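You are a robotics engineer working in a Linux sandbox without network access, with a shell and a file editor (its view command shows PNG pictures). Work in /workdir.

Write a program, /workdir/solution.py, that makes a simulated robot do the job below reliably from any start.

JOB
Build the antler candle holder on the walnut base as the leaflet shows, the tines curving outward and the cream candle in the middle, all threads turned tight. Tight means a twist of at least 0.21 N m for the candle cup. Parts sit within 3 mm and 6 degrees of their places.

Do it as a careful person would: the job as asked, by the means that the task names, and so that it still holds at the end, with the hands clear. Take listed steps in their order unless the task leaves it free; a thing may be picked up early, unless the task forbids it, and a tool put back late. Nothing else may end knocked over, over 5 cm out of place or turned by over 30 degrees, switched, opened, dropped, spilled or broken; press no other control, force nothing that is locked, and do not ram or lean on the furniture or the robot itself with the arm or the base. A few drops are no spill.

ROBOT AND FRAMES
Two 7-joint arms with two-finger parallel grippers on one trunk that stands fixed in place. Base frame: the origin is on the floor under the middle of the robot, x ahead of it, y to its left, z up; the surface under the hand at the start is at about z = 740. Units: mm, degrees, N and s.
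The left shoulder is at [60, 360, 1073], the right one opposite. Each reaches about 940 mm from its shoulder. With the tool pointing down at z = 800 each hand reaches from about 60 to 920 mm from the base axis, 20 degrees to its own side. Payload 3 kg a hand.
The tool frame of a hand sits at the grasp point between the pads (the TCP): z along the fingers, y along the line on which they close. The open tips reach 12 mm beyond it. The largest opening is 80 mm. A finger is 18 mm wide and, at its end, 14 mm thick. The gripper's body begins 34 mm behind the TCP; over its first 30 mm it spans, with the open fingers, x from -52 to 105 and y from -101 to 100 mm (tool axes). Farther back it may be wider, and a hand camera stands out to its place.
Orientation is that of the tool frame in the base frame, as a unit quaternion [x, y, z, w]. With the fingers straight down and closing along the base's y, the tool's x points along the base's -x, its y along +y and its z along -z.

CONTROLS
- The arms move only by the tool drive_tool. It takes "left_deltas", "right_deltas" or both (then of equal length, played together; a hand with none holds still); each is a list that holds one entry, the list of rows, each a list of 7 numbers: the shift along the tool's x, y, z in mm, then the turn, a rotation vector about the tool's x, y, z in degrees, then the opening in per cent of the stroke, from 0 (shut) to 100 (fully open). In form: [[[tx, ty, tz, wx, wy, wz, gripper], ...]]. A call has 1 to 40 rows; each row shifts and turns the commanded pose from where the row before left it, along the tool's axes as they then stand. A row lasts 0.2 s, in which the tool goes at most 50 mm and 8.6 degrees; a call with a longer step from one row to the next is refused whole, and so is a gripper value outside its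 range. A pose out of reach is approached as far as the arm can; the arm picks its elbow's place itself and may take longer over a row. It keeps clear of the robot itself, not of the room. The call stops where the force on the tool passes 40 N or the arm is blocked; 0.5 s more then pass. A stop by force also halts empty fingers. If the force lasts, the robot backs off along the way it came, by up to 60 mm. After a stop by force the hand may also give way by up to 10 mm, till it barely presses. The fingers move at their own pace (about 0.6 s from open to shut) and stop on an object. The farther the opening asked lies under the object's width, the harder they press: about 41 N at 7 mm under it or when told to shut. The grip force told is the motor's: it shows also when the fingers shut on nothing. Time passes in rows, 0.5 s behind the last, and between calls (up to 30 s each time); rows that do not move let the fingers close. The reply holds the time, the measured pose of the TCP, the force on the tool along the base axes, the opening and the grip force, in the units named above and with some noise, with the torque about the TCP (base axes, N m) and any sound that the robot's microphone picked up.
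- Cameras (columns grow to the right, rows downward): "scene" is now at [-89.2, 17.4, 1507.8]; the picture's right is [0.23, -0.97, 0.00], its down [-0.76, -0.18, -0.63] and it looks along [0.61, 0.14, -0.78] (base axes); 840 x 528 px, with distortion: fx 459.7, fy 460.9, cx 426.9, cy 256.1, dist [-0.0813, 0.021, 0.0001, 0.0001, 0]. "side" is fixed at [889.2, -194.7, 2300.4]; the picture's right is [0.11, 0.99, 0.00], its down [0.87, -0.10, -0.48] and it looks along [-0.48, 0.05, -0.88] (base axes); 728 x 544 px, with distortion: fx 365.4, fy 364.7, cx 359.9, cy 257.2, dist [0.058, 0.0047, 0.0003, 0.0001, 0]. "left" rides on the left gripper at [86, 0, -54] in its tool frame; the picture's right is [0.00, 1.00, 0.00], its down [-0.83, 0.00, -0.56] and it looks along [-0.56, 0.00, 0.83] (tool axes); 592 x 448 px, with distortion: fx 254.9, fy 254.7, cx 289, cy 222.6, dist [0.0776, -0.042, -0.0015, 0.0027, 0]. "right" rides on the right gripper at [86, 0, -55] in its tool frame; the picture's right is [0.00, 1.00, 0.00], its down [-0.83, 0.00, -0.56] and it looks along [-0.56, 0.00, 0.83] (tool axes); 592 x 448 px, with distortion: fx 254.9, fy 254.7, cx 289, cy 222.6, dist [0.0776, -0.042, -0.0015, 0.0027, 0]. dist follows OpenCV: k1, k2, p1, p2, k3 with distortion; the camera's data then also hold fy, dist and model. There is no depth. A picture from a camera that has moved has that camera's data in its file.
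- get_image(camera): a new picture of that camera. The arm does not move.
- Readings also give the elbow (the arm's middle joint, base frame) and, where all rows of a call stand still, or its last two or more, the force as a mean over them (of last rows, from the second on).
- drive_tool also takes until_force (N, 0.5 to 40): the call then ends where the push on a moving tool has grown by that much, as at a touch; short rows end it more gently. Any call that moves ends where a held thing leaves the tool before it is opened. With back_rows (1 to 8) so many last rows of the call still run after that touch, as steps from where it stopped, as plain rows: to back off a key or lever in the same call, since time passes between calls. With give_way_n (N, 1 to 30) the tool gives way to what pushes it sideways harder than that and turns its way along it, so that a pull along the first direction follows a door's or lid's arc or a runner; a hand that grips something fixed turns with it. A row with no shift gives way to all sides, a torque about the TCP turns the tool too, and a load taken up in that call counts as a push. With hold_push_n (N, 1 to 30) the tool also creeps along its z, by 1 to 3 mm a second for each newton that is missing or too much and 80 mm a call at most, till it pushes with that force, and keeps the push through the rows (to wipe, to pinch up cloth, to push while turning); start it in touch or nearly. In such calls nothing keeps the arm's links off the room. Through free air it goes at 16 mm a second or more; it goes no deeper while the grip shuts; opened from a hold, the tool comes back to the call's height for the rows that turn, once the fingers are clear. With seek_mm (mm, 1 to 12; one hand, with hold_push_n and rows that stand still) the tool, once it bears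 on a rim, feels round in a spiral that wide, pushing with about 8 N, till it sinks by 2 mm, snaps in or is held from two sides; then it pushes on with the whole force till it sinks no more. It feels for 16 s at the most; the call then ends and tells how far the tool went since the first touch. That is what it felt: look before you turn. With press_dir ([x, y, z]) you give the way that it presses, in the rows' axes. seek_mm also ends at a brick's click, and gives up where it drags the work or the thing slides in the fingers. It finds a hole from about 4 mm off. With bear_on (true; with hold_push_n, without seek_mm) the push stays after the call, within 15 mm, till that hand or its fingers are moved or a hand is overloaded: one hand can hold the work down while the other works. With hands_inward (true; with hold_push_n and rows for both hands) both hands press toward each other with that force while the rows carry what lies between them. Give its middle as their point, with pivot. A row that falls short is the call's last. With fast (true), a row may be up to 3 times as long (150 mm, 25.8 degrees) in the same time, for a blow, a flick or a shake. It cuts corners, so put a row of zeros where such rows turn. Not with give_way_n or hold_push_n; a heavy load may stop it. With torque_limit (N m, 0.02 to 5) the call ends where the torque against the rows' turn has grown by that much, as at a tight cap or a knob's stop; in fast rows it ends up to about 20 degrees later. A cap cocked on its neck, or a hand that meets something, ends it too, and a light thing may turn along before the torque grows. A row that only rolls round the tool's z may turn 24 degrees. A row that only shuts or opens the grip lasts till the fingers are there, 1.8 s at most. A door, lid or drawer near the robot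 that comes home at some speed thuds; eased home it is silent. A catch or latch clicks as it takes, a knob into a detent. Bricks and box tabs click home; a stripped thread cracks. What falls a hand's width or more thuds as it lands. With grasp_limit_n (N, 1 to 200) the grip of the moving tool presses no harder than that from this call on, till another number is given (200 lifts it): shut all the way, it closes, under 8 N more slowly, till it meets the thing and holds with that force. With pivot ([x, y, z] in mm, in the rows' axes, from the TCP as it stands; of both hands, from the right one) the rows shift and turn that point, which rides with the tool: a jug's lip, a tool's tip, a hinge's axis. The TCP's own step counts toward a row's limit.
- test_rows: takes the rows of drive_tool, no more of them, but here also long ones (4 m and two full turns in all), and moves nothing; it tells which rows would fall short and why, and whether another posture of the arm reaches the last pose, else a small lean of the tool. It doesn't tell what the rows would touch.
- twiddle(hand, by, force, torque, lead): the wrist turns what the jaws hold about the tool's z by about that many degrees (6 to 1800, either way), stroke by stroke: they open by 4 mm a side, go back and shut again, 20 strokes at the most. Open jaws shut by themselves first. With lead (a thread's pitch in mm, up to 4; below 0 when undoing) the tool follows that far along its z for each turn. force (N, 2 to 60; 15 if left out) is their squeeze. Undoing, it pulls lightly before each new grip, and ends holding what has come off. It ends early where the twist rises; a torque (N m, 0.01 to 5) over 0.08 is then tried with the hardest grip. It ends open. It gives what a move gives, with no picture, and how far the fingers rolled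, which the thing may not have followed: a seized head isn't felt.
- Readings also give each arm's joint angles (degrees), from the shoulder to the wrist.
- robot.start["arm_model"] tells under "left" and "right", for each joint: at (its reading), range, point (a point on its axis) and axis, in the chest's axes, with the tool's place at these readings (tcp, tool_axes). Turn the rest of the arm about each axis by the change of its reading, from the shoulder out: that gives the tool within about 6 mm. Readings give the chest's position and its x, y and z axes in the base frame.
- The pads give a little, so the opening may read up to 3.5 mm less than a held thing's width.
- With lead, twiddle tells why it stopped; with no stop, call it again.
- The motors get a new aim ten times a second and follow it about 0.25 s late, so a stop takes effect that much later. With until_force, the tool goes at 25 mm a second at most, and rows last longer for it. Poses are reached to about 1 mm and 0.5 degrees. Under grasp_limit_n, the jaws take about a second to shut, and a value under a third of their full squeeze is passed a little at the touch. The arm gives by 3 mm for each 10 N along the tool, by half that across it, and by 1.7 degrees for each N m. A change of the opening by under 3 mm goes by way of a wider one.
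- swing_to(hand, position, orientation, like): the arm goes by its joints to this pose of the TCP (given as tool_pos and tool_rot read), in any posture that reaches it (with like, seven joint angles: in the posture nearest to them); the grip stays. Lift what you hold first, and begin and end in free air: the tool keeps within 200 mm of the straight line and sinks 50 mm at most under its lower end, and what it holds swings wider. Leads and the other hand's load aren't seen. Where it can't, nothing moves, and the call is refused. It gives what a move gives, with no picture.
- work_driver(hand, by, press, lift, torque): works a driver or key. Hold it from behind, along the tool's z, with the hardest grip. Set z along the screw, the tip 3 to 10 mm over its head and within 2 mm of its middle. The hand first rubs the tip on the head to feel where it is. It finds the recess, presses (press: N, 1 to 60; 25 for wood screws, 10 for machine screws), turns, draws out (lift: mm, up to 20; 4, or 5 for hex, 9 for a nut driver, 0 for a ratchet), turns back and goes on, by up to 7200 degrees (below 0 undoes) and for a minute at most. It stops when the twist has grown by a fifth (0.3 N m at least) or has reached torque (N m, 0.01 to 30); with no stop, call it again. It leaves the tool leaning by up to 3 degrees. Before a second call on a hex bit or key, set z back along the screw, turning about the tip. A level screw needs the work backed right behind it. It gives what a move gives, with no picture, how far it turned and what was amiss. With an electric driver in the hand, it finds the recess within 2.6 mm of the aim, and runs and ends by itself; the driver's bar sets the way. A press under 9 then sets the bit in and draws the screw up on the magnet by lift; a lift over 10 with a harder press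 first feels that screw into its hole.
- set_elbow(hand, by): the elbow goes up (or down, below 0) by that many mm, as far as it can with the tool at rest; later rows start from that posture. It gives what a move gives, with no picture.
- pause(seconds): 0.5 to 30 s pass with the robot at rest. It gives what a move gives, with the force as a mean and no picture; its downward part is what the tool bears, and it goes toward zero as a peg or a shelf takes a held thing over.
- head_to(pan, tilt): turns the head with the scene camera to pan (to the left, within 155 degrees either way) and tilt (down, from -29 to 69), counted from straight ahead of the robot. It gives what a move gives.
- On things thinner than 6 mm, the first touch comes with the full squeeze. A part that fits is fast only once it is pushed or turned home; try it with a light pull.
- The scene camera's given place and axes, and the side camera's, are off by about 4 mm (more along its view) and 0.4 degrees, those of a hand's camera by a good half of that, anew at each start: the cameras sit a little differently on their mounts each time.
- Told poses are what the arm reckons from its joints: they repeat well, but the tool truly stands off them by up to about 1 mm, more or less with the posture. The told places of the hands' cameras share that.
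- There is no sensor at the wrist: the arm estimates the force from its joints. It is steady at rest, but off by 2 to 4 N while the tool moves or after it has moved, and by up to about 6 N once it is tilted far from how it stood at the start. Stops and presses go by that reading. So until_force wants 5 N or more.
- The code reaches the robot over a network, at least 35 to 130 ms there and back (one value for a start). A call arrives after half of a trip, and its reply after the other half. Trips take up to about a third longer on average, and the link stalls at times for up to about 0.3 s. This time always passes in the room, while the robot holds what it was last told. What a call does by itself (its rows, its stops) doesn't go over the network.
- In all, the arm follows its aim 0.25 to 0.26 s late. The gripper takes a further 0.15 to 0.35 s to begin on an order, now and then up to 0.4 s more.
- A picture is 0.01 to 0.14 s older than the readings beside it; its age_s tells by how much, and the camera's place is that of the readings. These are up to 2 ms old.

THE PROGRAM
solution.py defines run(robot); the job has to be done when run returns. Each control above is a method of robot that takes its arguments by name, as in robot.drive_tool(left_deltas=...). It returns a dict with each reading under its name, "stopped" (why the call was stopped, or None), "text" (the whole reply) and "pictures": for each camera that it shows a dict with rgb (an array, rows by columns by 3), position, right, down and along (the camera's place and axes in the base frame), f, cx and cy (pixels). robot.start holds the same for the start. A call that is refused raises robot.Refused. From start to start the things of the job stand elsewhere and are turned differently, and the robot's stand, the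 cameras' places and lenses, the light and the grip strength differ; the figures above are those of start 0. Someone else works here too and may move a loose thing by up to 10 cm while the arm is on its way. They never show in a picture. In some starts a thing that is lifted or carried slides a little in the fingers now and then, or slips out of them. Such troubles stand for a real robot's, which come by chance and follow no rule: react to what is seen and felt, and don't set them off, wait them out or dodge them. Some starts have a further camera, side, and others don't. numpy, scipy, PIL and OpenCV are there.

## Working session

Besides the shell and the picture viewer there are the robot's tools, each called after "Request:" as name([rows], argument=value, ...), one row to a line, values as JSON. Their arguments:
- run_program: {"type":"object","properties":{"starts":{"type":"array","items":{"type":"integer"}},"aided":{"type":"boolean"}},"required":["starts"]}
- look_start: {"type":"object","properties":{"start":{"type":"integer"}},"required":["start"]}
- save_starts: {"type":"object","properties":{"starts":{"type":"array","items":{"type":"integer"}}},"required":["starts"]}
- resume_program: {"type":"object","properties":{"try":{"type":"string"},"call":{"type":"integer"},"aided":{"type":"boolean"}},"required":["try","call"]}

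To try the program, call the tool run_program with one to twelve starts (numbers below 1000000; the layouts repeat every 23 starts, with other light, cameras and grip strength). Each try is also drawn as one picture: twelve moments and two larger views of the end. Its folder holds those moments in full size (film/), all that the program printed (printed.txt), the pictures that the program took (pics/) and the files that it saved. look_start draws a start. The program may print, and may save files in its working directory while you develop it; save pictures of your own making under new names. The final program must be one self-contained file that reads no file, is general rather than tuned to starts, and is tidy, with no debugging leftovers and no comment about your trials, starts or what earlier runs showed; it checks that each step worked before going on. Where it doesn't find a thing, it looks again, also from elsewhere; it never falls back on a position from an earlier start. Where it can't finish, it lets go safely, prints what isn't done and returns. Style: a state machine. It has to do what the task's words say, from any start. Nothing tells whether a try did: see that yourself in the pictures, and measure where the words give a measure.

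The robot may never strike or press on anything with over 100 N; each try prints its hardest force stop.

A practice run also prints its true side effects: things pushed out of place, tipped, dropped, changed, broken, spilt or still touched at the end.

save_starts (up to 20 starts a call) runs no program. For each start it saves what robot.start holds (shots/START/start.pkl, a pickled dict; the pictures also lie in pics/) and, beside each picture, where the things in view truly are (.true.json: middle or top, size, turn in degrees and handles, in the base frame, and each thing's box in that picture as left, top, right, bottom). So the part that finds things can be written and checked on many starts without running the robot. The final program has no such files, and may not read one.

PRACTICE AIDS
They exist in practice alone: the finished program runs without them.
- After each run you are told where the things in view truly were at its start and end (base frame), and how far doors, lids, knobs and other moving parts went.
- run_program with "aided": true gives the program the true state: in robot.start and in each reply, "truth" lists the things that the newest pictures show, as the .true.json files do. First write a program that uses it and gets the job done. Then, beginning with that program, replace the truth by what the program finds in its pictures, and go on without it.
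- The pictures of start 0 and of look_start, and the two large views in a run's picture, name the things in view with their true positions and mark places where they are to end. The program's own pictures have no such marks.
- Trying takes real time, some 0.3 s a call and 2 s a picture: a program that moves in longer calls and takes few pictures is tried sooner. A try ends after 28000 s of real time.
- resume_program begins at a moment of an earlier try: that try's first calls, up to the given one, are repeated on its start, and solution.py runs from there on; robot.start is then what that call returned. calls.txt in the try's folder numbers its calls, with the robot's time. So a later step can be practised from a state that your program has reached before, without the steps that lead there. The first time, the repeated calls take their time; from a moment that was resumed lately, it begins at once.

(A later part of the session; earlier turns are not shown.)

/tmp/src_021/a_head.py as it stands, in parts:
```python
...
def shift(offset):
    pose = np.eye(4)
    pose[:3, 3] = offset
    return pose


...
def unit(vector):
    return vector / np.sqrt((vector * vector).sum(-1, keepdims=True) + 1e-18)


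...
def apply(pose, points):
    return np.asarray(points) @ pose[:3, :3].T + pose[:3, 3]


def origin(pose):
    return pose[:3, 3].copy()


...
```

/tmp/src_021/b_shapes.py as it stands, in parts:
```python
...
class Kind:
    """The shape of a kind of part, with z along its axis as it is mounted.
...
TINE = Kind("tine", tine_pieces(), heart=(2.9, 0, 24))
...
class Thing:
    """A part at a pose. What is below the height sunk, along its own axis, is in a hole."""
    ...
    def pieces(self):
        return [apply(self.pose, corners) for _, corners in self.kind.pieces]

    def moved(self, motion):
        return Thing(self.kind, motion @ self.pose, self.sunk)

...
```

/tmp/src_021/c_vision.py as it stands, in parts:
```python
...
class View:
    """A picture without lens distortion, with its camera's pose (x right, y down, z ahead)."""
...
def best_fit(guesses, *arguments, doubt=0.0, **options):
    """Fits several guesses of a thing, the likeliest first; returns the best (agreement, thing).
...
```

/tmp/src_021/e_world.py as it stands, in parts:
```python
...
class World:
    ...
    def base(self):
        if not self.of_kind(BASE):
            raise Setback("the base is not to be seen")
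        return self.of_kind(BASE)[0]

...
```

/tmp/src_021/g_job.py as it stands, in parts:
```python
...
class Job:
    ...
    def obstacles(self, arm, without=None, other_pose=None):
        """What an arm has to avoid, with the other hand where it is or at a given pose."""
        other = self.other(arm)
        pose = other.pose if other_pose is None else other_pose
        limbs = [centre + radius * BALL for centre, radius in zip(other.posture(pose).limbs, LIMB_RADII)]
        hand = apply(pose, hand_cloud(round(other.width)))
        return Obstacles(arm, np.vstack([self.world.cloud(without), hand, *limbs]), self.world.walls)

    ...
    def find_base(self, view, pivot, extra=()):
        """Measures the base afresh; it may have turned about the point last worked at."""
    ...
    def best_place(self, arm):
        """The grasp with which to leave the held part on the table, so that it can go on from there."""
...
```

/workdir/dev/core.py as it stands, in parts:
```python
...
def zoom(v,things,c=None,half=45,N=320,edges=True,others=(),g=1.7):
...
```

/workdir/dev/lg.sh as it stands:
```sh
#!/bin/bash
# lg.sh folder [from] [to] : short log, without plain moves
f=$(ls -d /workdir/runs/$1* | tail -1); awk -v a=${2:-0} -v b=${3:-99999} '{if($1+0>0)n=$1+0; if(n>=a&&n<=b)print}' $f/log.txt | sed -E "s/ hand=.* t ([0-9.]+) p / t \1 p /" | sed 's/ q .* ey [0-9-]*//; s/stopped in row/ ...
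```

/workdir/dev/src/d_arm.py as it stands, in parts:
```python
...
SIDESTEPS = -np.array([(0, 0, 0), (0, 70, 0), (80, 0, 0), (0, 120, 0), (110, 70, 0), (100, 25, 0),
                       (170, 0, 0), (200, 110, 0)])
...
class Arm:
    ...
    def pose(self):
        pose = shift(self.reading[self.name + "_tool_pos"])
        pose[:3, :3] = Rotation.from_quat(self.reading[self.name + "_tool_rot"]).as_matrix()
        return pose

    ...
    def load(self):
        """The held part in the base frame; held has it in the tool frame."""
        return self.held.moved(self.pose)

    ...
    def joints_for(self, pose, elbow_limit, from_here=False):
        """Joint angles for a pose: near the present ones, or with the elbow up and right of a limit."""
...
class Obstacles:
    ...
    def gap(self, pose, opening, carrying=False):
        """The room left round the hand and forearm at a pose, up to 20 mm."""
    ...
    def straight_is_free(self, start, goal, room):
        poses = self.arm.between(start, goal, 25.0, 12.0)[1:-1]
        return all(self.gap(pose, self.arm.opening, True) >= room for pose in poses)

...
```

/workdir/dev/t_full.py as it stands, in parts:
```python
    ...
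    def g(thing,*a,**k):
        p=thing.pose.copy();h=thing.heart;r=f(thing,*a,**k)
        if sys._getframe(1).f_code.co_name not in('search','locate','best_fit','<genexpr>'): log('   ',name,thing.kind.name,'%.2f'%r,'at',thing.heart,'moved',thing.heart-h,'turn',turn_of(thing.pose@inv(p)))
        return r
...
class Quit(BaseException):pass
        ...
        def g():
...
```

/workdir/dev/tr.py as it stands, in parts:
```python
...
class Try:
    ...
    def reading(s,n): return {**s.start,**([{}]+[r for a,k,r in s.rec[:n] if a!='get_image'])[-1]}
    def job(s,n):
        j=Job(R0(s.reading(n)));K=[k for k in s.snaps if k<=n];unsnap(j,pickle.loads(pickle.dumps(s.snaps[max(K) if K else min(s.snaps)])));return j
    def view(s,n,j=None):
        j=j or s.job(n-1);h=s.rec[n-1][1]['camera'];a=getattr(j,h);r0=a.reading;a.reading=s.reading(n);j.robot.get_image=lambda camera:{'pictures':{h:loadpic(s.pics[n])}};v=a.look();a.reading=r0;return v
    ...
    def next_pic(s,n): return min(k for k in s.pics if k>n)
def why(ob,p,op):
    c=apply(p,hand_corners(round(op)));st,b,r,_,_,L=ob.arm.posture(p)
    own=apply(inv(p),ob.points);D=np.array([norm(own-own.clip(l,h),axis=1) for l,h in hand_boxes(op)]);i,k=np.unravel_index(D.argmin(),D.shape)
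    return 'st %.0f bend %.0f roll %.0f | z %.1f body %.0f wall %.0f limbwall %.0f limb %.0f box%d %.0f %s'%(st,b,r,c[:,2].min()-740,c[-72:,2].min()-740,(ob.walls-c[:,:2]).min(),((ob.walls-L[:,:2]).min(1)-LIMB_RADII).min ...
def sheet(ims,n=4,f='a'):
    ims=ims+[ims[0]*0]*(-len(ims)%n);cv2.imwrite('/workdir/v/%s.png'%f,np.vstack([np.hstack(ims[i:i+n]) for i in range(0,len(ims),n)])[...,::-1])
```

```bash
cd /workdir; dev/lg.sh 021_start47 520 566 all | awk 'NR<22||NR>66' ; cat dev/t_full.py
```

```text
520 l 18 until_for=6.0 t 926.5 p [656.2 153.1 848.9] F [0 0 0] w 12.5 21 STOP 7 (left hand): force changed by as much as was asked
521 l 2 t 927.5 p [655.2 152.9 853.4] F [1 -2 -3] w 12.5 21
522 l 2 t 928.5 p [654.4 151.6 852.3] F [2 0 -3] w 12.5 20
523 l 2 t 929.4 p [653.5 151.7 852.2] F [2 -1 -1] w 12.5 21
524 l 18 until_for=6.0 t 931.4 p [654.1 151.3 849. ] F [1 -1 -1] w 12.5 21 STOP 7 (left hand): force changed by as much as was asked
525 l 2 t 932.4 p [653.5 151.5 852.9] F [1 -2 -2] w 12.5 21
526 l 2 t 933.3 p [654.2 155.3 852. ] F [1 -2 -1] w 12.5 21
527 l 2 t 934.3 p [654.1 153.9 853.1] F [1 -1 -1] w 12.5 21
528 l 18 until_for=6.0 t 936.3 p [654.9 154.1 848.5] F [1 -1 -1] w 12.5 22 STOP 7 (left hand): force changed by as much as was asked
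529 l 2 t 937.2 p [654.5 154.1 852.1] F [2 -1 -2] w 12.5 21
530 l 2 t 938.2 p [650.5 153.2 852.5] F [1 -1 -2] w 12.5 21
531 l 18 until_for=6.0 t 940.0 p [650.7 153. 848.8] F [1 -1 -1] w 12.6 21 STOP 6 (left hand): force changed by as much as was asked
532 l 2 t 941.0 p [650.7 152.8 852.1] F [1 -2 -3] w 12.6 20
533 l 4 t 942.4 p [657. 153.5 852.1] F [-1 -1 -2] w 12.6 21
534 l 2 t 943.3 p [656.9 152.2 853. ] F [0 -1 -2] w 12.6 21
535 l 18 until_for=6.0 t 945.3 p [657.6 152.6 847.7] F [2 -1 0] w 12.6 21 STOP 7 (left hand): force changed by as much as was asked
536 l 2 t 946.3 p [657. 152.7 851.3] F [0 -1 -3] w 12.6 22
537 l 4 t 947.6 p [651.8 151.5 852.5] F [3 -1 -2] w 12.6 21
538 l 18 until_for=6.0 t 949.5 p [652.3 151. 848.3] F [1 -2 -1] w 12.5 21 STOP 7 (left hand): force changed by as much as was asked
539 l 2 t 950.5 p [652.3 151.1 852. ] F [1 -2 -3] w 12.5 21
540 l 2 t 951.4 p [651.6 155.2 853.3] F [2 -3 -3] w 12.5 21

import json,sys
KN={k.name:k for k in KIT}
def pack(t): return t and (t.kind.name,t.pose,t.sunk)
def unpack(t): return t and Thing(KN[t[0]],t[1],t[2])
def snap(j,state):
    w=dict(j.world.__dict__);w['standing']=[pack(t) for t in w['standing']];w['built']=[pack(t) for t in w['built']]
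    w['leaflets']=[(t.kind.corners[:,0].min(),j.world.back,(t.kind.corners[:,1].min(),t.kind.corners[:,1].max())) for t in w['leaflets']];w['places']=w['places'] if w['places'] is None else w['places'][[0,-1],[0,-1]]
    return dict(w=w,n=len(j.seats),state=state,arms=[(a.mount,a.table_tone,a.camera_offsets[:],pack(a.held),a.held_width,a.opening,a.aim) for a in(j.left,j.right)])
def unsnap(j,S):
    w=j.world;w.__dict__.update(S['w']);w.standing=[unpack(t) for t in w.standing];w.built=[unpack(t) for t in w.built];w.leaflets=[leaflet(*l) for l in w.leaflets]
    a,b=w.places;w.places=grid(np.arange(a[0],b[0]+1,CELL),np.arange(a[1],b[1]+1,CELL),TABLE)
    j.seats=j.seats[len(j.seats)-S['n']:]
    for a,x in zip((j.left,j.right),S['arms']): a.mount,a.table_tone,a.camera_offsets,h,a.held_width,a.opening,a.aim=x;a.held=unpack(h)
def spy(name):
    f=globals()[name]
    def g(thing,*a,**k):
        p=thing.pose.copy();h=thing.heart;r=f(thing,*a,**k)
        if sys._getframe(1).f_code.co_name not in('search','locate','best_fit','<genexpr>'): log('   ',name,thing.kind.name,'%.2f'%r,'at',thing.heart,'moved',thing.heart-h,'turn',turn_of(thing.pose@inv(p)))
        return r
    globals()[name]=g
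spy('fit');spy('locate')
_bf=best_fit
def best_fit(G,*a,**k):
    p=G[0].pose.copy();h=G[0].heart;r,t=_bf(G,*a,**k);log('    best',t.kind.name,'#%d %.2f'%(G.index(t),r),'moved',t.heart-h,'turn',turn_of(t.pose@inv(p)));return r,t
SB=[]
class Quit(BaseException):pass
def run(robot):
    cfg=json.load(open('/workdir/dev/cfg.json'));S=None
    if 'arm_model' not in robot.start or robot.start['t']>0:
        st,rec=pickle.load(open(cfg['from']+'/rec.pkl','rb'));S=pickle.load(open(cfg['from']+'/snaps.pkl','rb'))[cfg['call']]
    robot=Tap(robot)
    if S: robot.start=robot.last={**st,**[r for n,k,r in rec[:cfg['call']] if n!='get_image'][-1]};robot.n=cfg['call'];robot.rec=rec[:cfg['call']]
    j=Job(robot);snaps={};t00=time.time()
    if cfg.get('only'): j.seats=[s for i,s in enumerate(j.seats) if i in cfg['only']]
    if cfg.get('focus'):
        far=[t for t in robot.start['truth'] if 'pan' in t['name'] and t['centre'][0]>820 and -185<t['centre'][1]<-155]
        j.seats=j.seats[4:7] if far else j.seats[10:14];wt=j.ways_to
        def ways_to(T):
            F=[t for t in T if (t.heart[0]>700 and t.heart[1]<-100 if far else t.heart[1]>j.world.edge-135)]
            if not F and not j.world.missing(j.seats[0].kind): print('FOCUS DONE');raise Quit
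            return wt(F)
        j.ways_to=ways_to
    if S: unsnap(j,S);j.views=[None]*(S['state']!='SEEK');j.wake=lambda:State[S['state']]
    def wrap_state(name):
        f=getattr(j,name)
        def g():
            log('==',name,'left',len(j.seats),j.seats[0].kind.name if j.seats else '','call',robot.n,'real %.0f'%(time.time()-t00))
            if name in('choose','mount','hand_over','screw','finish','seek','recover','set_down','inspect'): snaps[robot.n]=snap(j,name.upper())
            if name=='recover' and len(SB)>=cfg.get('most',99) or time.time()-t00>cfg.get('real',3600) or os.path.exists('/workdir/dev/STOP'): raise Quit
            try: nx=f()
            except Exception as e: log('!!',repr(e));SB.append(e);print('call',robot.n,end=' ');raise
            if name=='choose' and nx.name in('PICK','NUDGE'):
                g=j.grasp;log('    chose',g.thing.kind.name,g.thing.heart,j.arm.name,j.purpose.name,'lean %.0f open %.0f'%(angle(g.pose[:3,2],-Z),g.opening),getattr(g,'way',''),'skew %.0f h %.0f'%(90-angle(g.pose[:3,1],g.thing.axis),(inv(g.thing.pose)@g.pose)[2,3]))
            return nx
        setattr(j,name,g)
    for s in State:
        if s is not State.END: wrap_state(s.name.lower())
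    try: j.run()
    except Quit: print('quit, left',len(j.seats))
    except Exception: print(traceback.format_exc()[-900:])
    print('real %.0f'%(time.time()-t00))
    pickle.dump((robot.start if not S else st,robot.rec),open('rec.pkl','wb'));pickle.dump(snaps,open('snaps.pkl','wb'))
```

```bash
cd /workdir; for r in "47 565" "52 498" "55 397" "50 461" "60 362" "60 523" "66 425"; do set -- $r; echo "#### $1 $2"; f=runs/021_start$1/log.txt; n=$(grep '== mount' $f | awk -v c=$2 '$(NF-2)<c{n=$(NF-2)}END{print n}'); dev/lg.sh 021_start$1 $((n-8)) $2 | grep -v '^== ' | sed 's/(left hand): force changed by as much as was asked//' | head -11; done
```

```text
#### 47 565
 best tine #0 0.42 moved [0.9 0.5 1.8] turn [-0.9 0.1 -0.1]
504 l 9 until_for=9.0 t 900.2 p [553.1 73. 953.6] F [0 1 2] w 27.6 0
505 l 1 grasp_lim=200 t 901.4 p [553.2 73.2 953.5] F [0 2 1] w 12.6 20
 best tine #0 0.59 moved [0.2 0.1 -0.2] turn [-0.8 -0.1 0.2]
 fit base 0.77 at [613.5 125.3 778. ] moved [0.3 0.5 0. ] turn [0. -0. -0.3]
514 l 18 until_for=6.0 t 918.9 p [653.9 152.4 849.4] F [1 0 0] w 12.5 21 STOP 6 
517 l 18 until_for=6.0 t 922.7 p [652.8 152.6 849.1] F [2 -1 0] w 12.5 20 STOP 6 
520 l 18 until_for=6.0 t 926.5 p [656.2 153.1 848.9] F [0 0 0] w 12.5 21 STOP 7 
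524 l 18 until_for=6.0 t 931.4 p [654.1 151.3 849. ] F [1 -1 -1] w 12.5 21 STOP 7 
528 l 18 until_for=6.0 t 936.3 p [654.9 154.1 848.5] F [1 -1 -1] w 12.5 22 STOP 7 
531 l 18 until_for=6.0 t 940.0 p [650.7 153. 848.8] F [1 -1 -1] w 12.6 21 STOP 6 
#### 52 498
 best tine #0 0.43 moved [1.6 0.5 0.8] turn [-0.9 -0.3 0.3]
438 l 9 until_for=9.0 t 800.1 p [552.6 73.4 953.5] F [-1 4 0] w 27.0 0
439 l 1 grasp_lim=200 t 801.4 p [552.7 73.3 953.5] F [-1 3 -1] w 12.2 41
 best tine #0 0.47 moved [0.6 0.3 -0.3] turn [-0.4 -0.2 0.1]
 fit base 0.83 at [648.6 149.4 778. ] moved [0.1 -0.4 0. ] turn [-0. -0. -0.1]
447 l 18 until_for=6.0 t 817.6 p [675.6 74. 848.3] F [-1 1 0] w 12.2 41 STOP 7 
451 l 18 until_for=6.0 t 822.6 p [673.8 73.8 848.4] F [0 1 0] w 12.2 41 STOP 7 
455 l 18 until_for=6.0 t 827.7 p [677. 73. 848.3] F [0 1 -2] w 12.2 41 STOP 7 
459 l 18 until_for=6.0 t 832.5 p [675.4 71.7 849. ] F [0 1 0] w 12.2 41 STOP 6 
462 l 18 until_for=6.0 t 836.5 p [675.9 75.1 848.4] F [-1 1 0] w 12.2 41 STOP 7 
465 l 18 until_for=6.0 t 840.4 p [672.3 74.1 848.8] F [0 1 0] w 12.2 41 STOP 6 
#### 55 397
 fit base 0.88 at [650.3 121. 778. ] moved [1.6 0.6 0. ] turn [-0. -0. -2.6]
 best cup #0 0.62 moved [-0.8 0.8 2.4] turn [-0.1 -0. 0.5]
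 chose tine [698.3 431.7 790. ] left MOUNT lean 6 open 27 skew 0 h 50
 locate tine 0.65 at [698.5 434.3 790. ] moved [0.2 2.5 0. ] turn [-0. 0. -0.1]
339 l 9 until_for=9.0 t 591.3 p [698.7 444.4 815.3] F [0 0 0] w 27.8 0
340 l 1 grasp_lim=200 t 592.5 p [698.8 444.4 815.4] F [0 0 0] w 12.2 44
 best tine #0 0.70 moved [0.5 0.1 -2.3] turn [0.5 -0.2 -0.1]
 fit base 0.87 at [649.9 120.9 778. ] moved [-0.4 -0.1 0. ] turn [-0. -0. -0.]
348 l 18 until_for=6.0 t 606.1 p [686.5 48.6 849.4] F [0 -1 1] w 12.2 44 STOP 6 
351 l 18 until_for=6.0 t 609.8 p [688.2 48.3 849.3] F [0 0 0] w 12.2 44 STOP 6 
355 l 18 until_for=6.0 t 614.5 p [684.8 48.8 849.1] F [0 0 0] w 12.2 44 STOP 6 
#### 50 461
 best tine #0 0.44 moved [-0.1 -0.6 -0.3] turn [-0.7 0.6 -0.7]
411 l 8 until_for=9.0 t 722.7 p [551.8 73. 952.1] F [0 0 -1] w 27.7 0
412 l 1 grasp_lim=200 t 723.8 p [551.7 74.1 951.9] F [1 -1 -1] w 12.2 21
 best tine #0 0.56 moved [-0.4 0. -0.8] turn [0.2 -0.1 -0.1]
 fit base 0.80 at [680.8 162.8 777.9] moved [0. -0.6 -0.1] turn [-0. -0. 0.1]
420 l 18 until_for=6.0 t 739.8 p [717.1 90.4 849.7] F [0 -1 0] w 12.2 21 STOP 6 
424 l 18 until_for=6.0 t 744.5 p [715.7 90.1 849.9] F [0 1 0] w 12.2 22 STOP 7 
427 l 18 until_for=6.0 t 748.4 p [719.1 90.7 848.9] F [0 1 -1] w 12.2 21 STOP 7 
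430 l 18 until_for=6.0 t 752.1 p [717.1 89. 849.5] F [1 -1 0] w 12.2 21 STOP 6 
433 l 18 until_for=6.0 t 756.1 p [716.8 92. 849.3] F [0 -1 -1] w 12.2 21 STOP 7 
436 l 18 until_for=6.0 t 759.8 p [713.3 90.7 849.3] F [0 0 0] w 12.2 21 STOP 6 
#### 60 362
 best tine #0 0.45 moved [0.8 -0.7 2.4] turn [-1.1 0.3 -0.4]
351 l 8 until_for=9.0 t 635.6 p [553.1 73.4 955.4] F [1 1 -1] w 27.2 0
352 l 1 grasp_lim=200 t 636.8 p [553.2 73.5 955.3] F [1 2 -1] w 11.8 36
 best tine #0 0.48 moved [-1.5 0. -0.9] turn [0.1 0.1 -0. ]
 fit base 0.80 at [645.7 126.5 778.1] moved [-1.9 1. 0.1] turn [0. 0. 0.1]
361 l 18 until_for=6.0 t 654.7 p [682.5 54.8 837.5] F [1 0 1] w 11.2 36 STOP 14 
362 l 5 until_for=18.0 t 656.4 p [685.1 54.8 836.5] F [0 2 1] w 11.2 36 STOP 5 
!! Setback('the tine does not go home')
#### 60 523
 best tine #0 0.47 moved [1.2 -0.9 3.1] turn [-1.5 0.2 -0.2]
512 l 9 until_for=9.0 t 958.6 p [553.4 73.1 954.7] F [1 1 -1] w 27.7 0
513 l 1 grasp_lim=200 t 959.8 p [553.4 73.3 954.8] F [0 1 -1] w 12.3 36
 best tine #0 0.67 moved [-1.9 0.1 -2.2] turn [0. 0.1 -0. ]
 fit base 0.63 at [646.3 126.7 778. ] moved [-2. 0.4 0. ] turn [0. -0. -0.1]
522 l 18 until_for=6.0 t 978.5 p [687.4 154.1 835.9] F [1 0 2] w 11.5 36 STOP 15 
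523 l 5 until_for=18.0 t 980.3 p [689.4 154.5 835.3] F [-1 0 2] w 11.5 36 STOP 5 
!! Setback('the tine does not go home')
#### 66 425
 best tine #0 0.30 moved [-0.8 0.6 1. ] turn [0.8 0.7 -0.7]
409 l 8 until_for=9.0 t 737.0 p [551.4 73.7 955.1] F [1 0 3] w 26.9 0
410 l 1 grasp_lim=200 t 738.1 p [551.4 73.8 955.1] F [1 0 3] w 11.6 33
 best tine #0 0.52 moved [0.1 -0.8 -0.8] turn [0. 0.2 -0.1]
 fit base 0.71 at [611.1 161.5 778.1] moved [-0.2 -0.4 0.1] turn [-0. 0. -0.3]
418 l 18 until_for=6.0 t 752.1 p [686. 191.6 853.4] F [0 -1 0] w 11.6 33 STOP 4 
421 l 18 until_for=6.0 t 755.4 p [685.1 189.9 853.4] F [0 -1 0] w 11.6 33 STOP 4 
424 l 18 until_for=6.0 t 761.4 p [686.6 193.5 835.9] F [2 -2 1] w 11.6 34 STOP 16 
425 l 5 until_for=18.0 t 763.1 p [686.6 194. 835.7] F [2 -1 1] w 11.6 33 STOP 5 
!! Setback('the tine does not go home')
```

```bash
cd /workdir/dev; cat > g1.py <<'E'
from tr import *
def mounts(T,name='tine'):
    for n,S in sorted(T.snaps.items()):
        if S['state']=='MOUNT' and S['arms'][0][3] and name in S['arms'][0][3][0]:
            try: a=T.next_pic(n)
            except ValueError: continue
            if any(n<k<a for k in T.snaps): continue
            end=min([k for k in T.snaps if k>n]+[len(T.rec)])
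            P=[(np.array(r['left_tool_pos']),k['until_force']) for nm,k,r in T.rec[a:end] if 'until_force' in k]
            yield n,a,P
if __name__=='__main__':
  ims=[]
  for s,c in (('47',565),('52',498),('55',397),('50',461),('60',362),('66',425)):
    T=Try('021_start'+s);n,a,P=[m for m in mounts(T) if m[0]<c][-1]
    j=T.job(n);j.left.reading=T.reading(a);v=T.view(a,j);t=j.left.held.moved(v.tool)
    j.find_base(v,j.world.base.heart,[t])
    ims.append(zoom(v,[t,j.world.base],apply(t.pose,(0,0,-10)),half=45,N=480,edges=False))
  sheet(ims,3)
E
python g1.py
```

```text
(no output)
```

View /workdir/v/a.png

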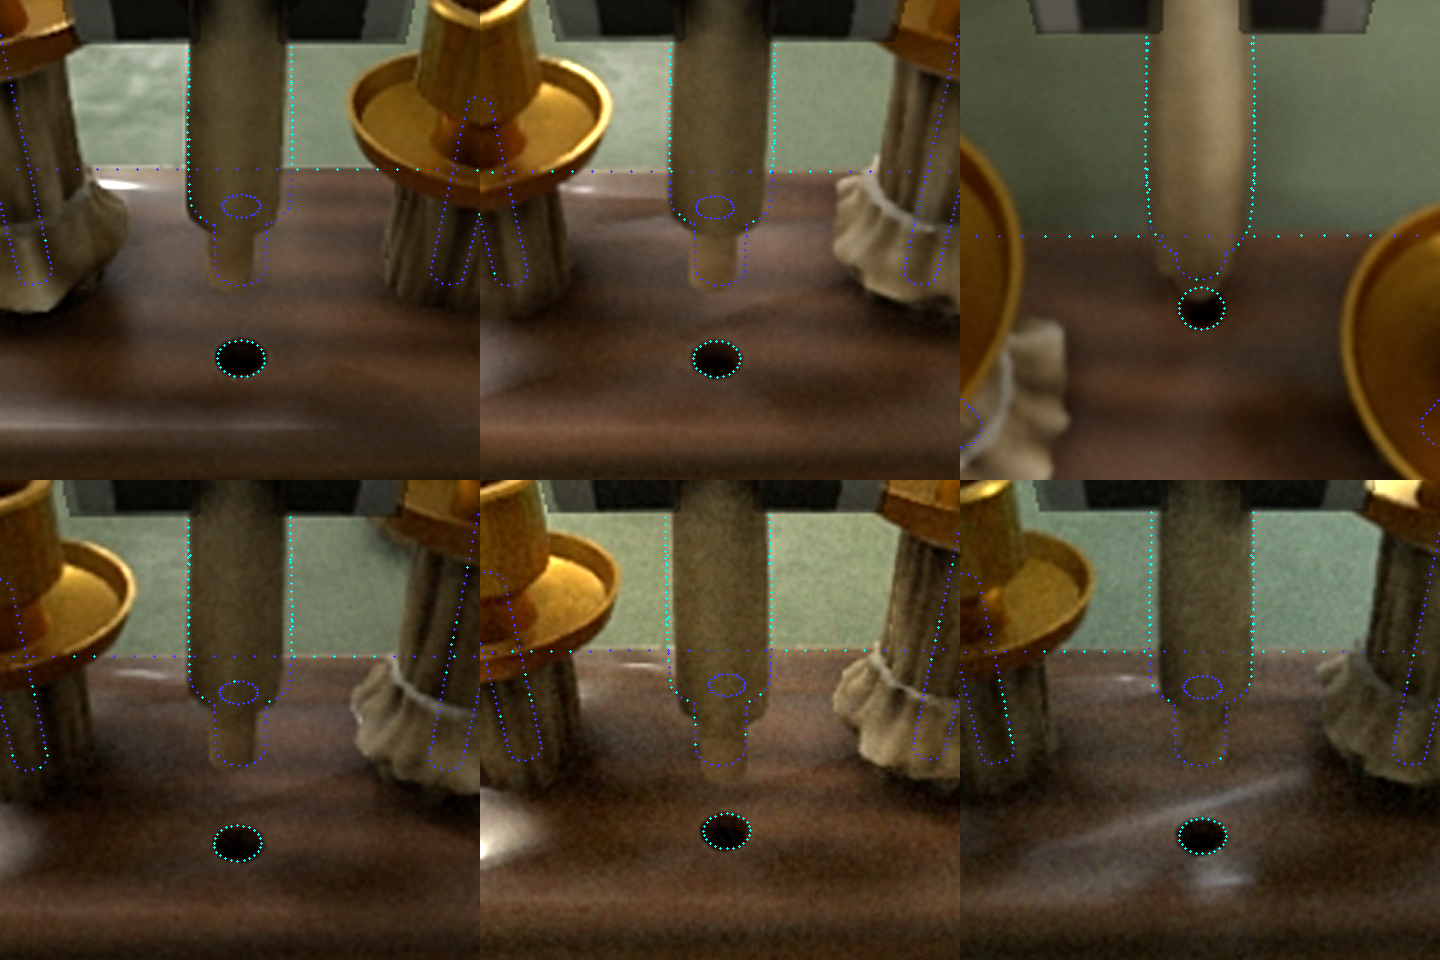

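```bash
cd /workdir/dev; cat > g2.py <<'E'
from g1 import *
for f in sorted(glob.glob('/workdir/runs/021_start*')):
    T=Try(os.path.basename(f))
    for n,a,P in mounts(T):
        j=T.job(n);j.left.reading=T.reading(a);R=unit(j.left.pose[:2,:2].T);lean=j.left.pose[2,0]
        ok=P[-1][1]==18;pk=[p for p,F in P if F==6]
        o=[(R@(p-P[-1][0])[:2]).round(1) for p in pk]
        print(f[-2:],a,'A' if lean<0 else 'B',len(pk),'ok' if ok else 'NO','z %.1f'%P[-1][0][2],'home-first',-o[0] if ok else '', 'nearest miss %.1f'%min([norm(x) for x in o[:-1]]) if ok and len(o)>1 else '')
E
python g2.py
```

```text
47 412 B 1 ok z 831.6 home-first [-0.3 -0.3] 
47 462 A 1 ok z 831.3 home-first [-0.6 -0.3] 
47 512 A 15 NO z 846.4 home-first  
47 615 B 1 ok z 831.6 home-first [-1.3 -0.1] 
47 664 A 1 ok z 830.8 home-first [-0.3 -0.5] 
50 418 A 13 ok z 835.4 home-first [5.5 0.2] nearest miss 2.7
50 510 B 1 ok z 831.2 home-first [-1.  -0.7] 
50 556 A 1 ok z 832.2 home-first [-0.4 -0.5] 
50 604 A 5 ok z 830.3 home-first [ 1.  -0.8] nearest miss 1.3
50 700 B 1 ok z 832.2 home-first [0.1 0.1] 
52 445 A 15 NO z 845.2 home-first  
52 549 B 1 ok z 831.4 home-first [-0.1  0. ] 
52 600 A 9 ok z 832.0 home-first [-3.6 -2.2] nearest miss 1.6
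52 681 B 1 ok z 835.6 home-first [-0.9  0.4] 
52 742 B 1 ok z 831.8 home-first [0.4 0.4] 
54 387 A 1 ok z 832.1 home-first [0.4 0.4] 
54 434 B 1 NO z 824.8 home-first  
54 491 A 1 ok z 832.2 home-first [0.1 0.3] 
54 560 B 1 ok z 831.5 home-first [-0.1  0.1] 
55 345 B 15 NO z 845.0 home-first  
55 466 A 1 ok z 833.7 home-first [0.6 0.5] 
55 517 A 1 ok z 834.4 home-first [ 0.3 -0.3] 
55 564 B 1 ok z 832.6 home-first [-1.6 -0. ] 
55 612 A 5 ok z 832.5 home-first [ 0.6 -1.7] nearest miss 1.3
57 367 A 1 ok z 833.0 home-first [ 0.4 -0. ] 
57 421 A 5 ok z 831.2 home-first [ 0.8 -1.8] nearest miss 1.6
57 488 A 1 ok z 833.4 home-first [ 0.3 -0.2] 
57 552 A 5 ok z 831.2 home-first [-0.1 -1.2] nearest miss 1.2
60 358 A 1 ok z 836.5 home-first [ 2.6 -0.1] 
60 421 B 1 ok z 832.6 home-first [-1.  -0.1] 
60 470 A 1 ok z 832.1 home-first [-0.3 -0.1] 
60 519 A 1 ok z 835.3 home-first [ 2.  -0.5] 
60 573 B 1 ok z 833.4 home-first [-1.7 -0. ] 
60 692 B 2 ok z 834.6 home-first [-2.5  0.8] nearest miss 2.6
61 387 B 1 ok z 832.3 home-first [-0.8  0.4] 
61 437 A 5 ok z 830.6 home-first [ 0.1 -0.8] nearest miss 0.8
61 509 B 4 ok z 831.1 home-first [-0.6  2. ] nearest miss 2.1
61 579 A 5 NO z 832.3 home-first  
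64 447 B 4 ok z 829.1 home-first [-1.7  1.9] nearest miss 2.2
64 517 A 5 ok z 830.7 home-first [-0.2 -0.4] nearest miss 0.4
64 637 B 4 ok z 831.1 home-first [-0.9  1.7] nearest miss 1.9
64 746 A 5 ok z 831.0 home-first [0.3 0.6] nearest miss 0.7
65 381 A 1 ok z 830.9 home-first [ 2.  -0.1] 
65 433 A 1 ok z 831.9 home-first [-0.4  0.1] 
65 517 A 5 ok z 829.4 home-first [ 0.9 -1.1] nearest miss 1.4
65 631 A 1 ok z 831.2 home-first [-0.2  0.2] 
66 416 A 3 ok z 835.7 home-first [2.5 0.3] nearest miss 2.5
66 476 A 1 ok z 832.7 home-first [0.3 1.2] 
66 524 B 1 ok z 831.5 home-first [-0.4  0.5] 
66 572 A 1 ok z 833.1 home-first [0.4 0.3] 
66 715 B 3 ok z 831.8 home-first [0.5 1.6] nearest miss 1.7
```

```bash
cd /workdir/dev; cat > g3.py <<'E'
from g1 import *
D=[]
for f in sorted(glob.glob('/workdir/runs/021_start*')+glob.glob('/workdir/runs/01[89]_start*')):
  try:
    T=Try(os.path.basename(f))
    for n,a,P in mounts(T):
        j=T.job(n);j.left.reading=T.reading(a);R=unit(j.left.pose[:2,:2].T);lean=j.left.pose[2,0]
        ok=P[-1][1]==18;pk=[p for p,F in P if F==6]
        v=T.view(a,j);t=j.left.held.moved(v.tool);j.find_base(v,j.world.base.heart,[t])
        goal=j.world.base.pose@j.seats[0].pose@inv(j.left.held.pose)
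        v.colours={}
        D.append((f[-11:],a,v.__dict__,t.pose,goal,ok,pk,P[-1][0],j.left.width))
  except Exception as e: print(f,repr(e))
pickle.dump(D,open('/tmp/g3.pkl','wb'));print(len(D))
E
python g3.py
```

```text
/workdir/runs/019_start8 FileNotFoundError(2, 'No such file or directory')
75
```

```bash
cd /workdir/dev; cat > g4.py <<'E'
from tr import *
D=pickle.load(open('/tmp/g3.pkl','rb'))
TIP=np.array([0,0,-18.])
FOOT=Kind('foot',[TINE.pieces[0],TINE.pieces[-1]],heart=(0,0,0))
E=[]
for f,a,vd,pose,goal,ok,pk,home,w in D:
    v=View.__new__(View);v.__dict__.update(vd);t=Thing(TINE,pose);R=unit(v.tool[:2,:2].T)
    G=[t.moved(shift(s*v.tool[:3,2])) for s in (0,3,6,9)]
    ag,p=best_fit(G,[v],(1,1,3,2,1,0),frame=v.tool,reach=5.)
    tip0,tip=apply(t.pose,TIP),apply(p.pose,TIP);eye=origin(v.pose)
    dz=(home[2]-goal[2,3]+1.0) if ok else pk[0][2]-18-goal[2,3]
    ray=tip-eye;tip2=eye+ray*(tip0[2]-dz-eye[2])/ray[2]
    act=R@(home-origin(goal))[:2];p1=-R@(tip-tip0)[:2];p2=-R@(tip2-tip0)[:2]
    if ok:E.append([act,act-p1,act-p2])
    if not ok or len(pk)>1 or norm(act-p1)>1.5: print(f,a,'A' if v.tool[2,0]<0 else 'B',len(pk),'ag %.2f'%ag,'dz %.1f seen %.1f'%(dz,(tip0-tip)[2]),'act',act.round(1) if ok else '--','pred',p1.round(1),p2.round(1))
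E=np.array(E);print(E.mean(0),E.std(0))
E
python g4.py
```

```text
018_start25 471 A 11 ag 0.52 dz 2.1 seen 0.9 act -- pred [ 0.3 -0.2] [ 1.6 -0.2]
018_start25 606 A 2 ag 0.48 dz 3.6 seen 5.7 act [-0.1 -1. ] pred [ 4.3 -0.4] [ 2.  -0.4]
018_start25 657 A 7 ag 0.57 dz 2.2 seen -0.0 act [4.1 0.4] pred [-0.1 -0.3] [ 2.4 -0.3]
018_start26 404 A 1 ag 0.57 dz 2.1 seen -0.0 act [1.6 0.4] pred [-0.3  0. ] [2. 0.]
018_start26 451 A 4 ag 0.58 dz 4.0 seen 2.1 act [0.8 1.4] pred [ 0.3 -0. ] [ 2. -0.]
018_start27 384 A 5 ag 0.66 dz 1.7 seen 0.6 act [ 1.2 -1.2] pred [-0.4  0.5] [0.9 0.5]
018_start27 478 B 1 ag 0.71 dz 1.5 seen 1.5 act [-1.6  0.2] pred [0.7 0.2] [0.7 0.2]
018_start33 502 A 1 ag 0.61 dz 4.6 seen 1.9 act [2.2 0.6] pred [-0.3  0.2] [2.9 0.3]
018_start33 628 A 3 ag 0.66 dz 2.9 seen 0.6 act [ 3.5 -0. ] pred [-0.1  0.6] [2.6 0.7]
018_start39 466 A 5 ag 0.62 dz 2.7 seen 0.5 act [ 1.8 -0.9] pred [ 0.7 -0.2] [ 3.2 -0.3]
018_start39 597 A 5 ag 0.66 dz 1.5 seen 0.1 act [ 0.8 -0.6] pred [-0.5 -0.1] [ 1.5 -0.1]
018_start39 658 A 1 ag 0.58 dz 2.6 seen 1.3 act [-0.8 -0.5] pred [ 0.5 -1.3] [ 1.7 -1.4]
018_start45 714 A 1 ag 0.57 dz 3.5 seen 1.2 act [1.3 0.3] pred [-0.8 -0.8] [ 1.7 -0.8]
021_start47 412 B 1 ag 0.83 dz 2.9 seen 2.1 act [ 0.8 -0.2] pred [ 4.2 -0.1] [ 4.5 -0.1]
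021_start47 512 A 15 ag 0.61 dz 1.9 seen 0.6 act -- pred [-0.9 -0.7] [ 0.5 -0.7]
021_start47 615 B 1 ag 0.79 dz 2.6 seen 1.2 act [-1.9  0.1] pred [0.6 1. ] [1.1 1. ]
021_start50 418 A 13 ag 0.55 dz 6.1 seen 1.0 act [6.  0.5] pred [-0.3  0.3] [5.5 0.3]
021_start50 510 B 1 ag 0.78 dz 2.5 seen 1.2 act [-1.5 -0.6] pred [0.2 0.7] [0.7 0.7]
021_start50 604 A 5 ag 0.60 dz 2.0 seen 0.5 act [ 1.1 -1.2] pred [-0.3  0.1] [1.5 0.1]
021_start50 700 B 1 ag 0.83 dz 2.2 seen 2.5 act [0.3 0.2] pred [ 3.5 -1. ] [ 3.4 -1. ]
021_start52 445 A 15 ag 0.49 dz 0.7 seen 0.6 act -- pred [-1.2 -0. ] [-1.1 -0. ]
021_start52 549 B 1 ag 0.81 dz 3.1 seen 0.8 act [-1.   0.2] pred [0.6 0. ] [1.4 0.1]
021_start52 600 A 9 ag 0.57 dz 3.5 seen -0.1 act [-3.2 -1.9] pred [-0.9 -1.3] [ 2.2 -1.3]
021_start52 681 B 1 ag 0.77 dz 7.1 seen 4.9 act [-1.1  0.3] pred [ 0.9 -0.2] [ 1.7 -0.2]
021_start52 742 B 1 ag 0.76 dz 3.3 seen 2.9 act [-0.1  0.6] pred [ 2.5 -0.2] [ 2.7 -0.2]
021_start54 387 A 1 ag 0.55 dz 2.4 seen 4.8 act [0.9 0.8] pred [2.9 0.7] [0.2 0.7]
021_start54 434 B 1 ag 0.78 dz -16.1 seen 2.1 act -- pred [0.6 1.2] [-6.5  1.6]
021_start54 560 B 1 ag 0.78 dz 2.3 seen 1.7 act [-0.7  1. ] pred [1.1 0.3] [1.3 0.3]
021_start55 345 B 15 ag 0.70 dz 2.0 seen 2.4 act -- pred [ 1.  -0.6] [ 0.8 -0.6]
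021_start55 517 A 1 ag 0.46 dz 5.8 seen 6.5 act [ 0.8 -0.6] pred [3.9 0.8] [3.1 0.8]
021_start55 564 B 1 ag 0.74 dz 3.3 seen 1.9 act [-1.6 -0.3] pred [ 0.3 -1.4] [ 0.8 -1.4]
021_start55 612 A 5 ag 0.42 dz 3.8 seen 3.2 act [ 0.7 -1.8] pred [ 0.2 -1.4] [ 0.8 -1.4]
021_start57 421 A 5 ag 0.54 dz 2.4 seen -1.0 act [ 0.7 -1.5] pred [ 0.5 -2. ] [ 3.6 -2. ]
021_start57 552 A 5 ag 0.49 dz 2.9 seen 2.1 act [-0.  -1.2] pred [ 1.1 -1.7] [ 1.9 -1.7]
021_start60 358 A 1 ag 0.67 dz 7.6 seen 4.3 act [2.9 0.1] pred [0.6 0.9] [4.1 0.8]
021_start60 573 B 1 ag 0.76 dz 4.5 seen 2.0 act [-1.6 -0.4] pred [ 1.3 -0.8] [ 2.2 -0.8]
021_start60 692 B 2 ag 0.84 dz 5.5 seen 4.9 act [-0.2  0.6] pred [3.2 0.2] [3.5 0.2]
021_start61 387 B 1 ag 0.77 dz 3.2 seen 1.6 act [-1.1  0.7] pred [1.1 0.1] [1.7 0.1]
021_start61 437 A 5 ag 0.61 dz 2.0 seen 2.3 act [ 0.  -0.8] pred [ 3.3 -0.7] [ 2.9 -0.7]
021_start61 509 B 4 ag 0.77 dz 2.7 seen 1.1 act [-0.9  2.3] pred [0.4 0.3] [1.  0.3]
021_start61 579 A 5 ag 0.71 dz 1.0 seen 2.3 act -- pred [ 1.2 -0.8] [-0.1 -0.8]
021_start64 447 B 4 ag 0.76 dz 0.9 seen 1.4 act [-1.5  2.2] pred [0.8 0.5] [0.6 0.5]
021_start64 517 A 5 ag 0.58 dz 2.1 seen 0.2 act [-0.4 -0.6] pred [ 1.7 -0.2] [ 4.4 -0.3]
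021_start64 637 B 4 ag 0.73 dz 2.3 seen 1.8 act [-1.2  2. ] pred [0.9 0.3] [1.1 0.3]
021_start64 746 A 5 ag 0.54 dz 2.2 seen 3.5 act [0.1 0. ] pred [ 4.  -0.1] [ 2.1 -0. ]
021_start65 381 A 1 ag 0.53 dz 2.2 seen 4.6 act [1.7 0.1] pred [4.3 1.3] [1.7 1.2]
021_start65 433 A 1 ag 0.53 dz 2.8 seen 4.2 act [-1.3 -0.6] pred [ 2.4 -0.6] [ 1.3 -0.7]
021_start65 517 A 5 ag 0.57 dz 1.5 seen 0.3 act [ 1.1 -1.2] pred [0.1 0.1] [1.4 0.1]
021_start66 416 A 3 ag 0.53 dz 6.0 seen 0.4 act [2.7 0.7] pred [ 0.4 -0.2] [ 6.7 -0.1]
021_start66 524 B 1 ag 0.76 dz 3.2 seen 1.7 act [-0.9  1. ] pred [1.5 0.1] [2.1 0.1]
021_start66 715 B 3 ag 0.81 dz 3.4 seen 1.8 act [0.4 1.1] pred [ 0.4 -0.1] [ 1.1 -0. ]
[[ 0.31 -0.04]
 [-0.5   0.18]
 [-1.9   0.18]] [[1.48 0.83]
 [2.04 0.8 ]
 [1.45 0.81]]
```

```bash
cd /workdir/dev; ./lg.sh 021_start58 292 305 all | head -24; cat q11.py
```

```text
292 l 16 torque_li=0.24 t 519.6 p [588.9 182.5 841.2] F [-1 0 0] w 29.2 22 STOP 3 (left hand): the torque grew by the amount asked
293 l 1 t 520.8 p [588.9 182.5 841.2] F [-2 0 0] w 41.4 0
== check left 9 cup call 293 real 1203
294 l 5 t 522.4 p [589.1 182.6 886.5] F [-1 1 0] w 41.4 0
295 pic left
 fit base 0.86 at [593.8 99.9 778. ] moved [0.1 -2.6 -0. ] turn [-0. -0. -0.8]
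 best cup #0 0.65 moved [-0.8 1.5 1.3] turn [-0.1 -0. 0.6]
== choose left 8 cup call 295 real 1206
 chose cup [914.6 365.1 761. ] left SET_DOWN lean 40 open 38 skew 6 h 31
== pick left 8 cup call 295 real 1206
296 l 1 t 524.5 p [589.1 182.6 886.2] F [-1 1 0] w 37.3 0
297 l swi 0 t 527.0 p [790.4 305.9 886.6] F [0 0 0] w 37.3 0
298 l 7 t 528.9 p [900.3 376.1 823.7] F [-1 1 0] w 37.3 0
299 pic left
 locate cup 0.86 at [912.7 365.1 761. ] moved [-1.9 0. 0. ] turn [-0. -0. 0.]
300 l 4 t 530.4 p [901.3 373.6 813.5] F [-2 1 0] w 37.3 0
301 l 9 until_for=9.0 t 532.7 p [909.5 368.7 769.9] F [-1 -1 0] w 37.3 0
302 l 1 grasp_lim=7.0 t 534.5 p [910.8 368.9 770.4] F [0 -1 1] w 29.9 6
303 l 1 grasp_lim=200 t 535.8 p [910. 368.7 770.3] F [-1 -2 0] w 29.7 21
304 l 5 t 537.3 p [899. 376.1 823.6] F [-1 0 0] w 29.7 21
== set_down left 8 cup call 304 real 1227
!! Setback('the left arm has no free way')
== recover left 8 cup call 304 real 1228
== set_down left 8 cup call 304 real 1228
import sys;sys.argv=['x','0']
src=open('/workdir/dev/m6.py').read().replace("R.w={};j.views","j.seats=j.seats[14:16];w.standing=[t for t in w.standing if t.kind in(BASE,RACK,RED,CREAM)];w.built=[Thing(x.kind,x.pose) for x in leaflet_steps()[:14]];R.w={};j.views").replace("for s in map","_tv=Job.travel\ndef tv(s,a,g,o=None): s.goal=g;return _tv(s,a,g,o)\nJob.travel=tv\nfor s in map")
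exec(src)
from tr import why
a=j.left;ob=j.obstacles(a)
for p in(a.aim,j.goal):
    print(p[:3].round(2).tolist(),a.joints_for(p,ob.elbow_limit,p is a.aim))
    for b in(0*X,-80*X,60*Z,60*Z-80*X,140*Z-170*X): print('  ',b,'%.0f'%ob.gap(shift(b)@p,a.opening,True),why(ob,shift(b)@p,0))
```

```bash
cd /workdir/dev; cat > q12.py <<'E'
from tr import *
T=Try('021_start58');j=T.job(304);a=j.left;g=j.best_place(a);ob=j.obstacles(a);goal=shift(50*Z)@g.pose
print(a.joints,a.model['range'],a.reading['left_elbow'],ob.elbow_limit)
for p in(a.aim,goal):
    print(p[:3].round(2).tolist(),a.joints_for(p,ob.elbow_limit,p is a.aim))
    for h in (0,60,140):
      for b in SIDESTEPS[[0,2,4,6,7]]: 
        d=shift(b+h*Z)@p
        print('  ',b,h,'%.0f'%ob.gap(d,a.opening,True),ob.straight_is_free(p,d,min(12,ob.gap(p,0,True)-1)),why(ob,d,0),a.joints_for(d,ob.elbow_limit,p is a.aim).round())
E
python q12.py | sed 's/  */ /g'
```

```text
[ -6.2 66.9 1.3 56.1 48.7 44.4 -99.8] [[-164.0, 164.0], [-99.0, 99.0], [-164.0, 164.0], [6.0, 174.0], [-164.0, 164.0], [-33.0, 179.0], [-209.0, 119.0]] [380.9, 393.0, 1121.1] 363.5
[[-0.33, 0.86, 0.4, 898.8], [0.7, 0.5, -0.5, 376.15], [-0.63, 0.11, -0.77, 823.63]] [ -6.15 66.9 1.25 55.99 48.6 44.5 -99.76]
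 [0 0 0] 0 9 True st 693 bend 44 roll 90 | z 57.1 body 57 wall 16 limbwall 9 limb 109 box3 25 [893. 332. 817.] [ -6. 67. 1. 56. 49. 44. -100.]
 [-80 0 0] 0 6 False st 618 bend 35 roll 100 | z 57.1 body 57 wall 16 limbwall 9 limb 109 box6 6 [736. 371. 822.] [ -9. 50. 5. 86. 57. 35. -114.]
 [-110 -70 0] 0 0 False st 583 bend 28 roll 97 | z 57.1 body 57 wall 86 limbwall 79 limb 84 box10 0 [732. 377. 816.] [ -6. 45. 9. 95. 62. 28. -116.]
 [-170 0 0] 0 0 False st 533 bend 30 roll 108 | z 57.1 body 57 wall 16 limbwall 9 limb 109 box0 0 [732. 377. 816.] [ -12. 38. 8. 107. 69. 31. -128.]
 [-200 -110 0] 0 1 False st 494 bend 17 roll 94 | z 57.1 body 57 wall 126 limbwall 119 limb 88 box10 1 [661. 365. 804.] [ -5. 35. 13. 113. 79. 21. -131.]
 [0 0 0] 60 9 True st 686 bend 46 roll 88 | z 117.1 body 117 wall 16 limbwall 9 limb 135 box3 27 [901. 332. 872.] [ -6. 60. 0. 60. 48. 47. -97.]
 [-80 0 0] 60 9 True st 610 bend 38 roll 97 | z 117.1 body 117 wall 16 limbwall 9 limb 162 box6 66 [736. 371. 822.] [ -8. 43. 3. 89. 55. 38. -110.]
 [-110 -70 0] 60 20 False st 575 bend 31 roll 94 | z 117.1 body 117 wall 86 limbwall 79 limb 143 box10 40 [736. 371. 822.] [ -4. 38. 7. 98. 59. 31. -111.]
 [-170 0 0] 60 9 True st 525 bend 33 roll 104 | z 117.1 body 117 wall 16 limbwall 9 limb 162 box3 47 [736. 371. 822.] [ -10. 30. 5. 110. 65. 34. -122.]
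 [-200 -110 0] 60 20 False st 486 bend 22 roll 93 | z 117.1 body 117 wall 126 limbwall 119 limb 146 box10 40 [668. 371. 822.] [ -3. 27. 11. 117. 73. 24. -122.]
 [0 0 0] 140 9 True st 684 bend 50 roll 84 | z 197.1 body 197 wall 16 limbwall 9 limb 166 box0 50 [946. 332. 948.] [ -5. 53. -1. 61. 46. 52. -93.]
 [-80 0 0] 140 9 True st 608 bend 42 roll 92 | z 197.1 body 197 wall 16 limbwall 9 limb 224 box0 107 [924. 332. 912.] [ -7. 36. 1. 90. 51. 43. -103.]
 [-110 -70 0] 140 20 False st 572 bend 35 roll 89 | z 197.1 body 197 wall 86 limbwall 79 limb 223 box6 111 [950. 332. 955.] [ -2. 30. 4. 99. 54. 36. -102.]
 [-170 0 0] 140 9 True st 523 bend 37 roll 98 | z 197.1 body 197 wall 16 limbwall 9 limb 236 box3 126 [736. 371. 822.] [ -8. 22. 2. 111. 58. 39. -112.]
 [-200 -110 0] 140 20 False st 483 bend 27 roll 89 | z 197.1 body 197 wall 126 limbwall 119 limb 225 box10 119 [668. 371. 822.] [ -1. 17. 8. 119. 63. 29. -109.]
[[0.39, 0.87, -0.32, 402.64], [0.67, -0.5, -0.55, -16.38], [-0.64, 0.0, -0.77, 822.07]] [ 34.57 22.01 5.45 132.52 67.72 40.44 -139.65]
 [0 0 0] 0 20 True st 421 bend 40 roll 124 | z 57.0 body 57 wall 405 limbwall 334 limb 101 box13 38 [568. 71. 851.] [ 35. 22. 5. 133. 68. 40. -140.]
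 [-80 0 0] 0 14 True st 358 bend 33 roll 119 | z 57.0 body 57 wall 405 limbwall 337 limb 101 box3 31 [280. -42. 818.] [ 45. 16. 3. 142. 80. 37. -145.]
 [-110 -70 0] 0 0 False st 384 bend 27 roll 108 | z 57.0 body 57 wall 475 limbwall 384 limb 38 box3 0 [280. -95. 818.] [ 55. 20. 2. 136. 85. 34. -141.]
 [-170 0 0] 0 1 False st 290 bend 15 roll 100 | z 57.0 body 57 wall 405 limbwall 336 limb 74 box6 6 [280. -42. 858.] [ -20. 43. 75. 156. 53. -4. -128.]
 [-200 -110 0] 0 0 False st 364 bend 7 roll 85 | z 57.0 body 57 wall 515 limbwall 411 limb -16 box1 0 [ 228. -125. 826.] [ 2. 46. 60. 147. 6. -9. -78.]
 [0 0 0] 60 20 True st 412 bend 43 roll 118 | z 117.0 body 117 wall 405 limbwall 314 limb 147 box13 77 [568. 71. 851.] [ 36. 13. 3. 135. 62. 44. -132.]
 [-80 0 0] 60 14 True st 349 bend 37 roll 115 | z 117.0 body 117 wall 405 limbwall 310 limb 129 box3 31 [280. -42. 882.] [ 46. 6. 2. 146. 72. 40. -135.]
 [-110 -70 0] 60 0 False st 376 bend 31 roll 106 | z 117.0 body 117 wall 475 limbwall 358 limb 73 box3 0 [280. -88. 874.] [ 54. 10. 3. 140. 76. 35. -130.]
 [-170 0 0] 60 1 False st 282 bend 26 roll 104 | z 117.0 body 117 wall 405 limbwall 302 limb 101 box6 5 [280. -42. 920.] [ 145. -24. -86. 158. 64. 13. -126.]
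 [-200 -110 0] 60 0 False st 355 bend 18 roll 89 | z 117.0 body 117 wall 515 limbwall 382 limb 43 box1 0 [ 228. -125. 890.] [ 70. 10. 1. 141. 88. 29. -129.]
 [0 0 0] 140 20 True st 412 bend 49 roll 111 | z 197.0 body 197 wall 405 limbwall 287 limb 216 box3 107 [288. -50. 920.] [ 37. 3. 1. 136. 55. 50. -122.]
 [-80 0 0] 140 20 True st 348 bend 43 roll 107 | z 197.0 body 197 wall 405 limbwall 274 limb 181 box3 49 [280. -42. 920.] [ 48. -6. -2. 147. 60. 45. -121.]
 [-110 -70 0] 140 3 False st 374 bend 37 roll 100 | z 197.0 body 197 wall 475 limbwall 321 limb 141 box3 27 [280. -80. 920.] [ 56. -1. -0. 142. 64. 39. -116.]
 [-170 0 0] 140 14 False st 283 bend 35 roll 99 | z 197.0 body 197 wall 405 limbwall 253 limb 160 box0 33 [242. -42. 920.] [ 55. -16. 3. 158. 68. 38. -118.]
 [-200 -110 0] 140 14 False st 355 bend 27 roll 87 | z 197.0 body 197 wall 515 limbwall 341 limb 123 box10 17 [265. -42. 920.] [ 71. -2. -1. 144. 72. 31. -112.]
```

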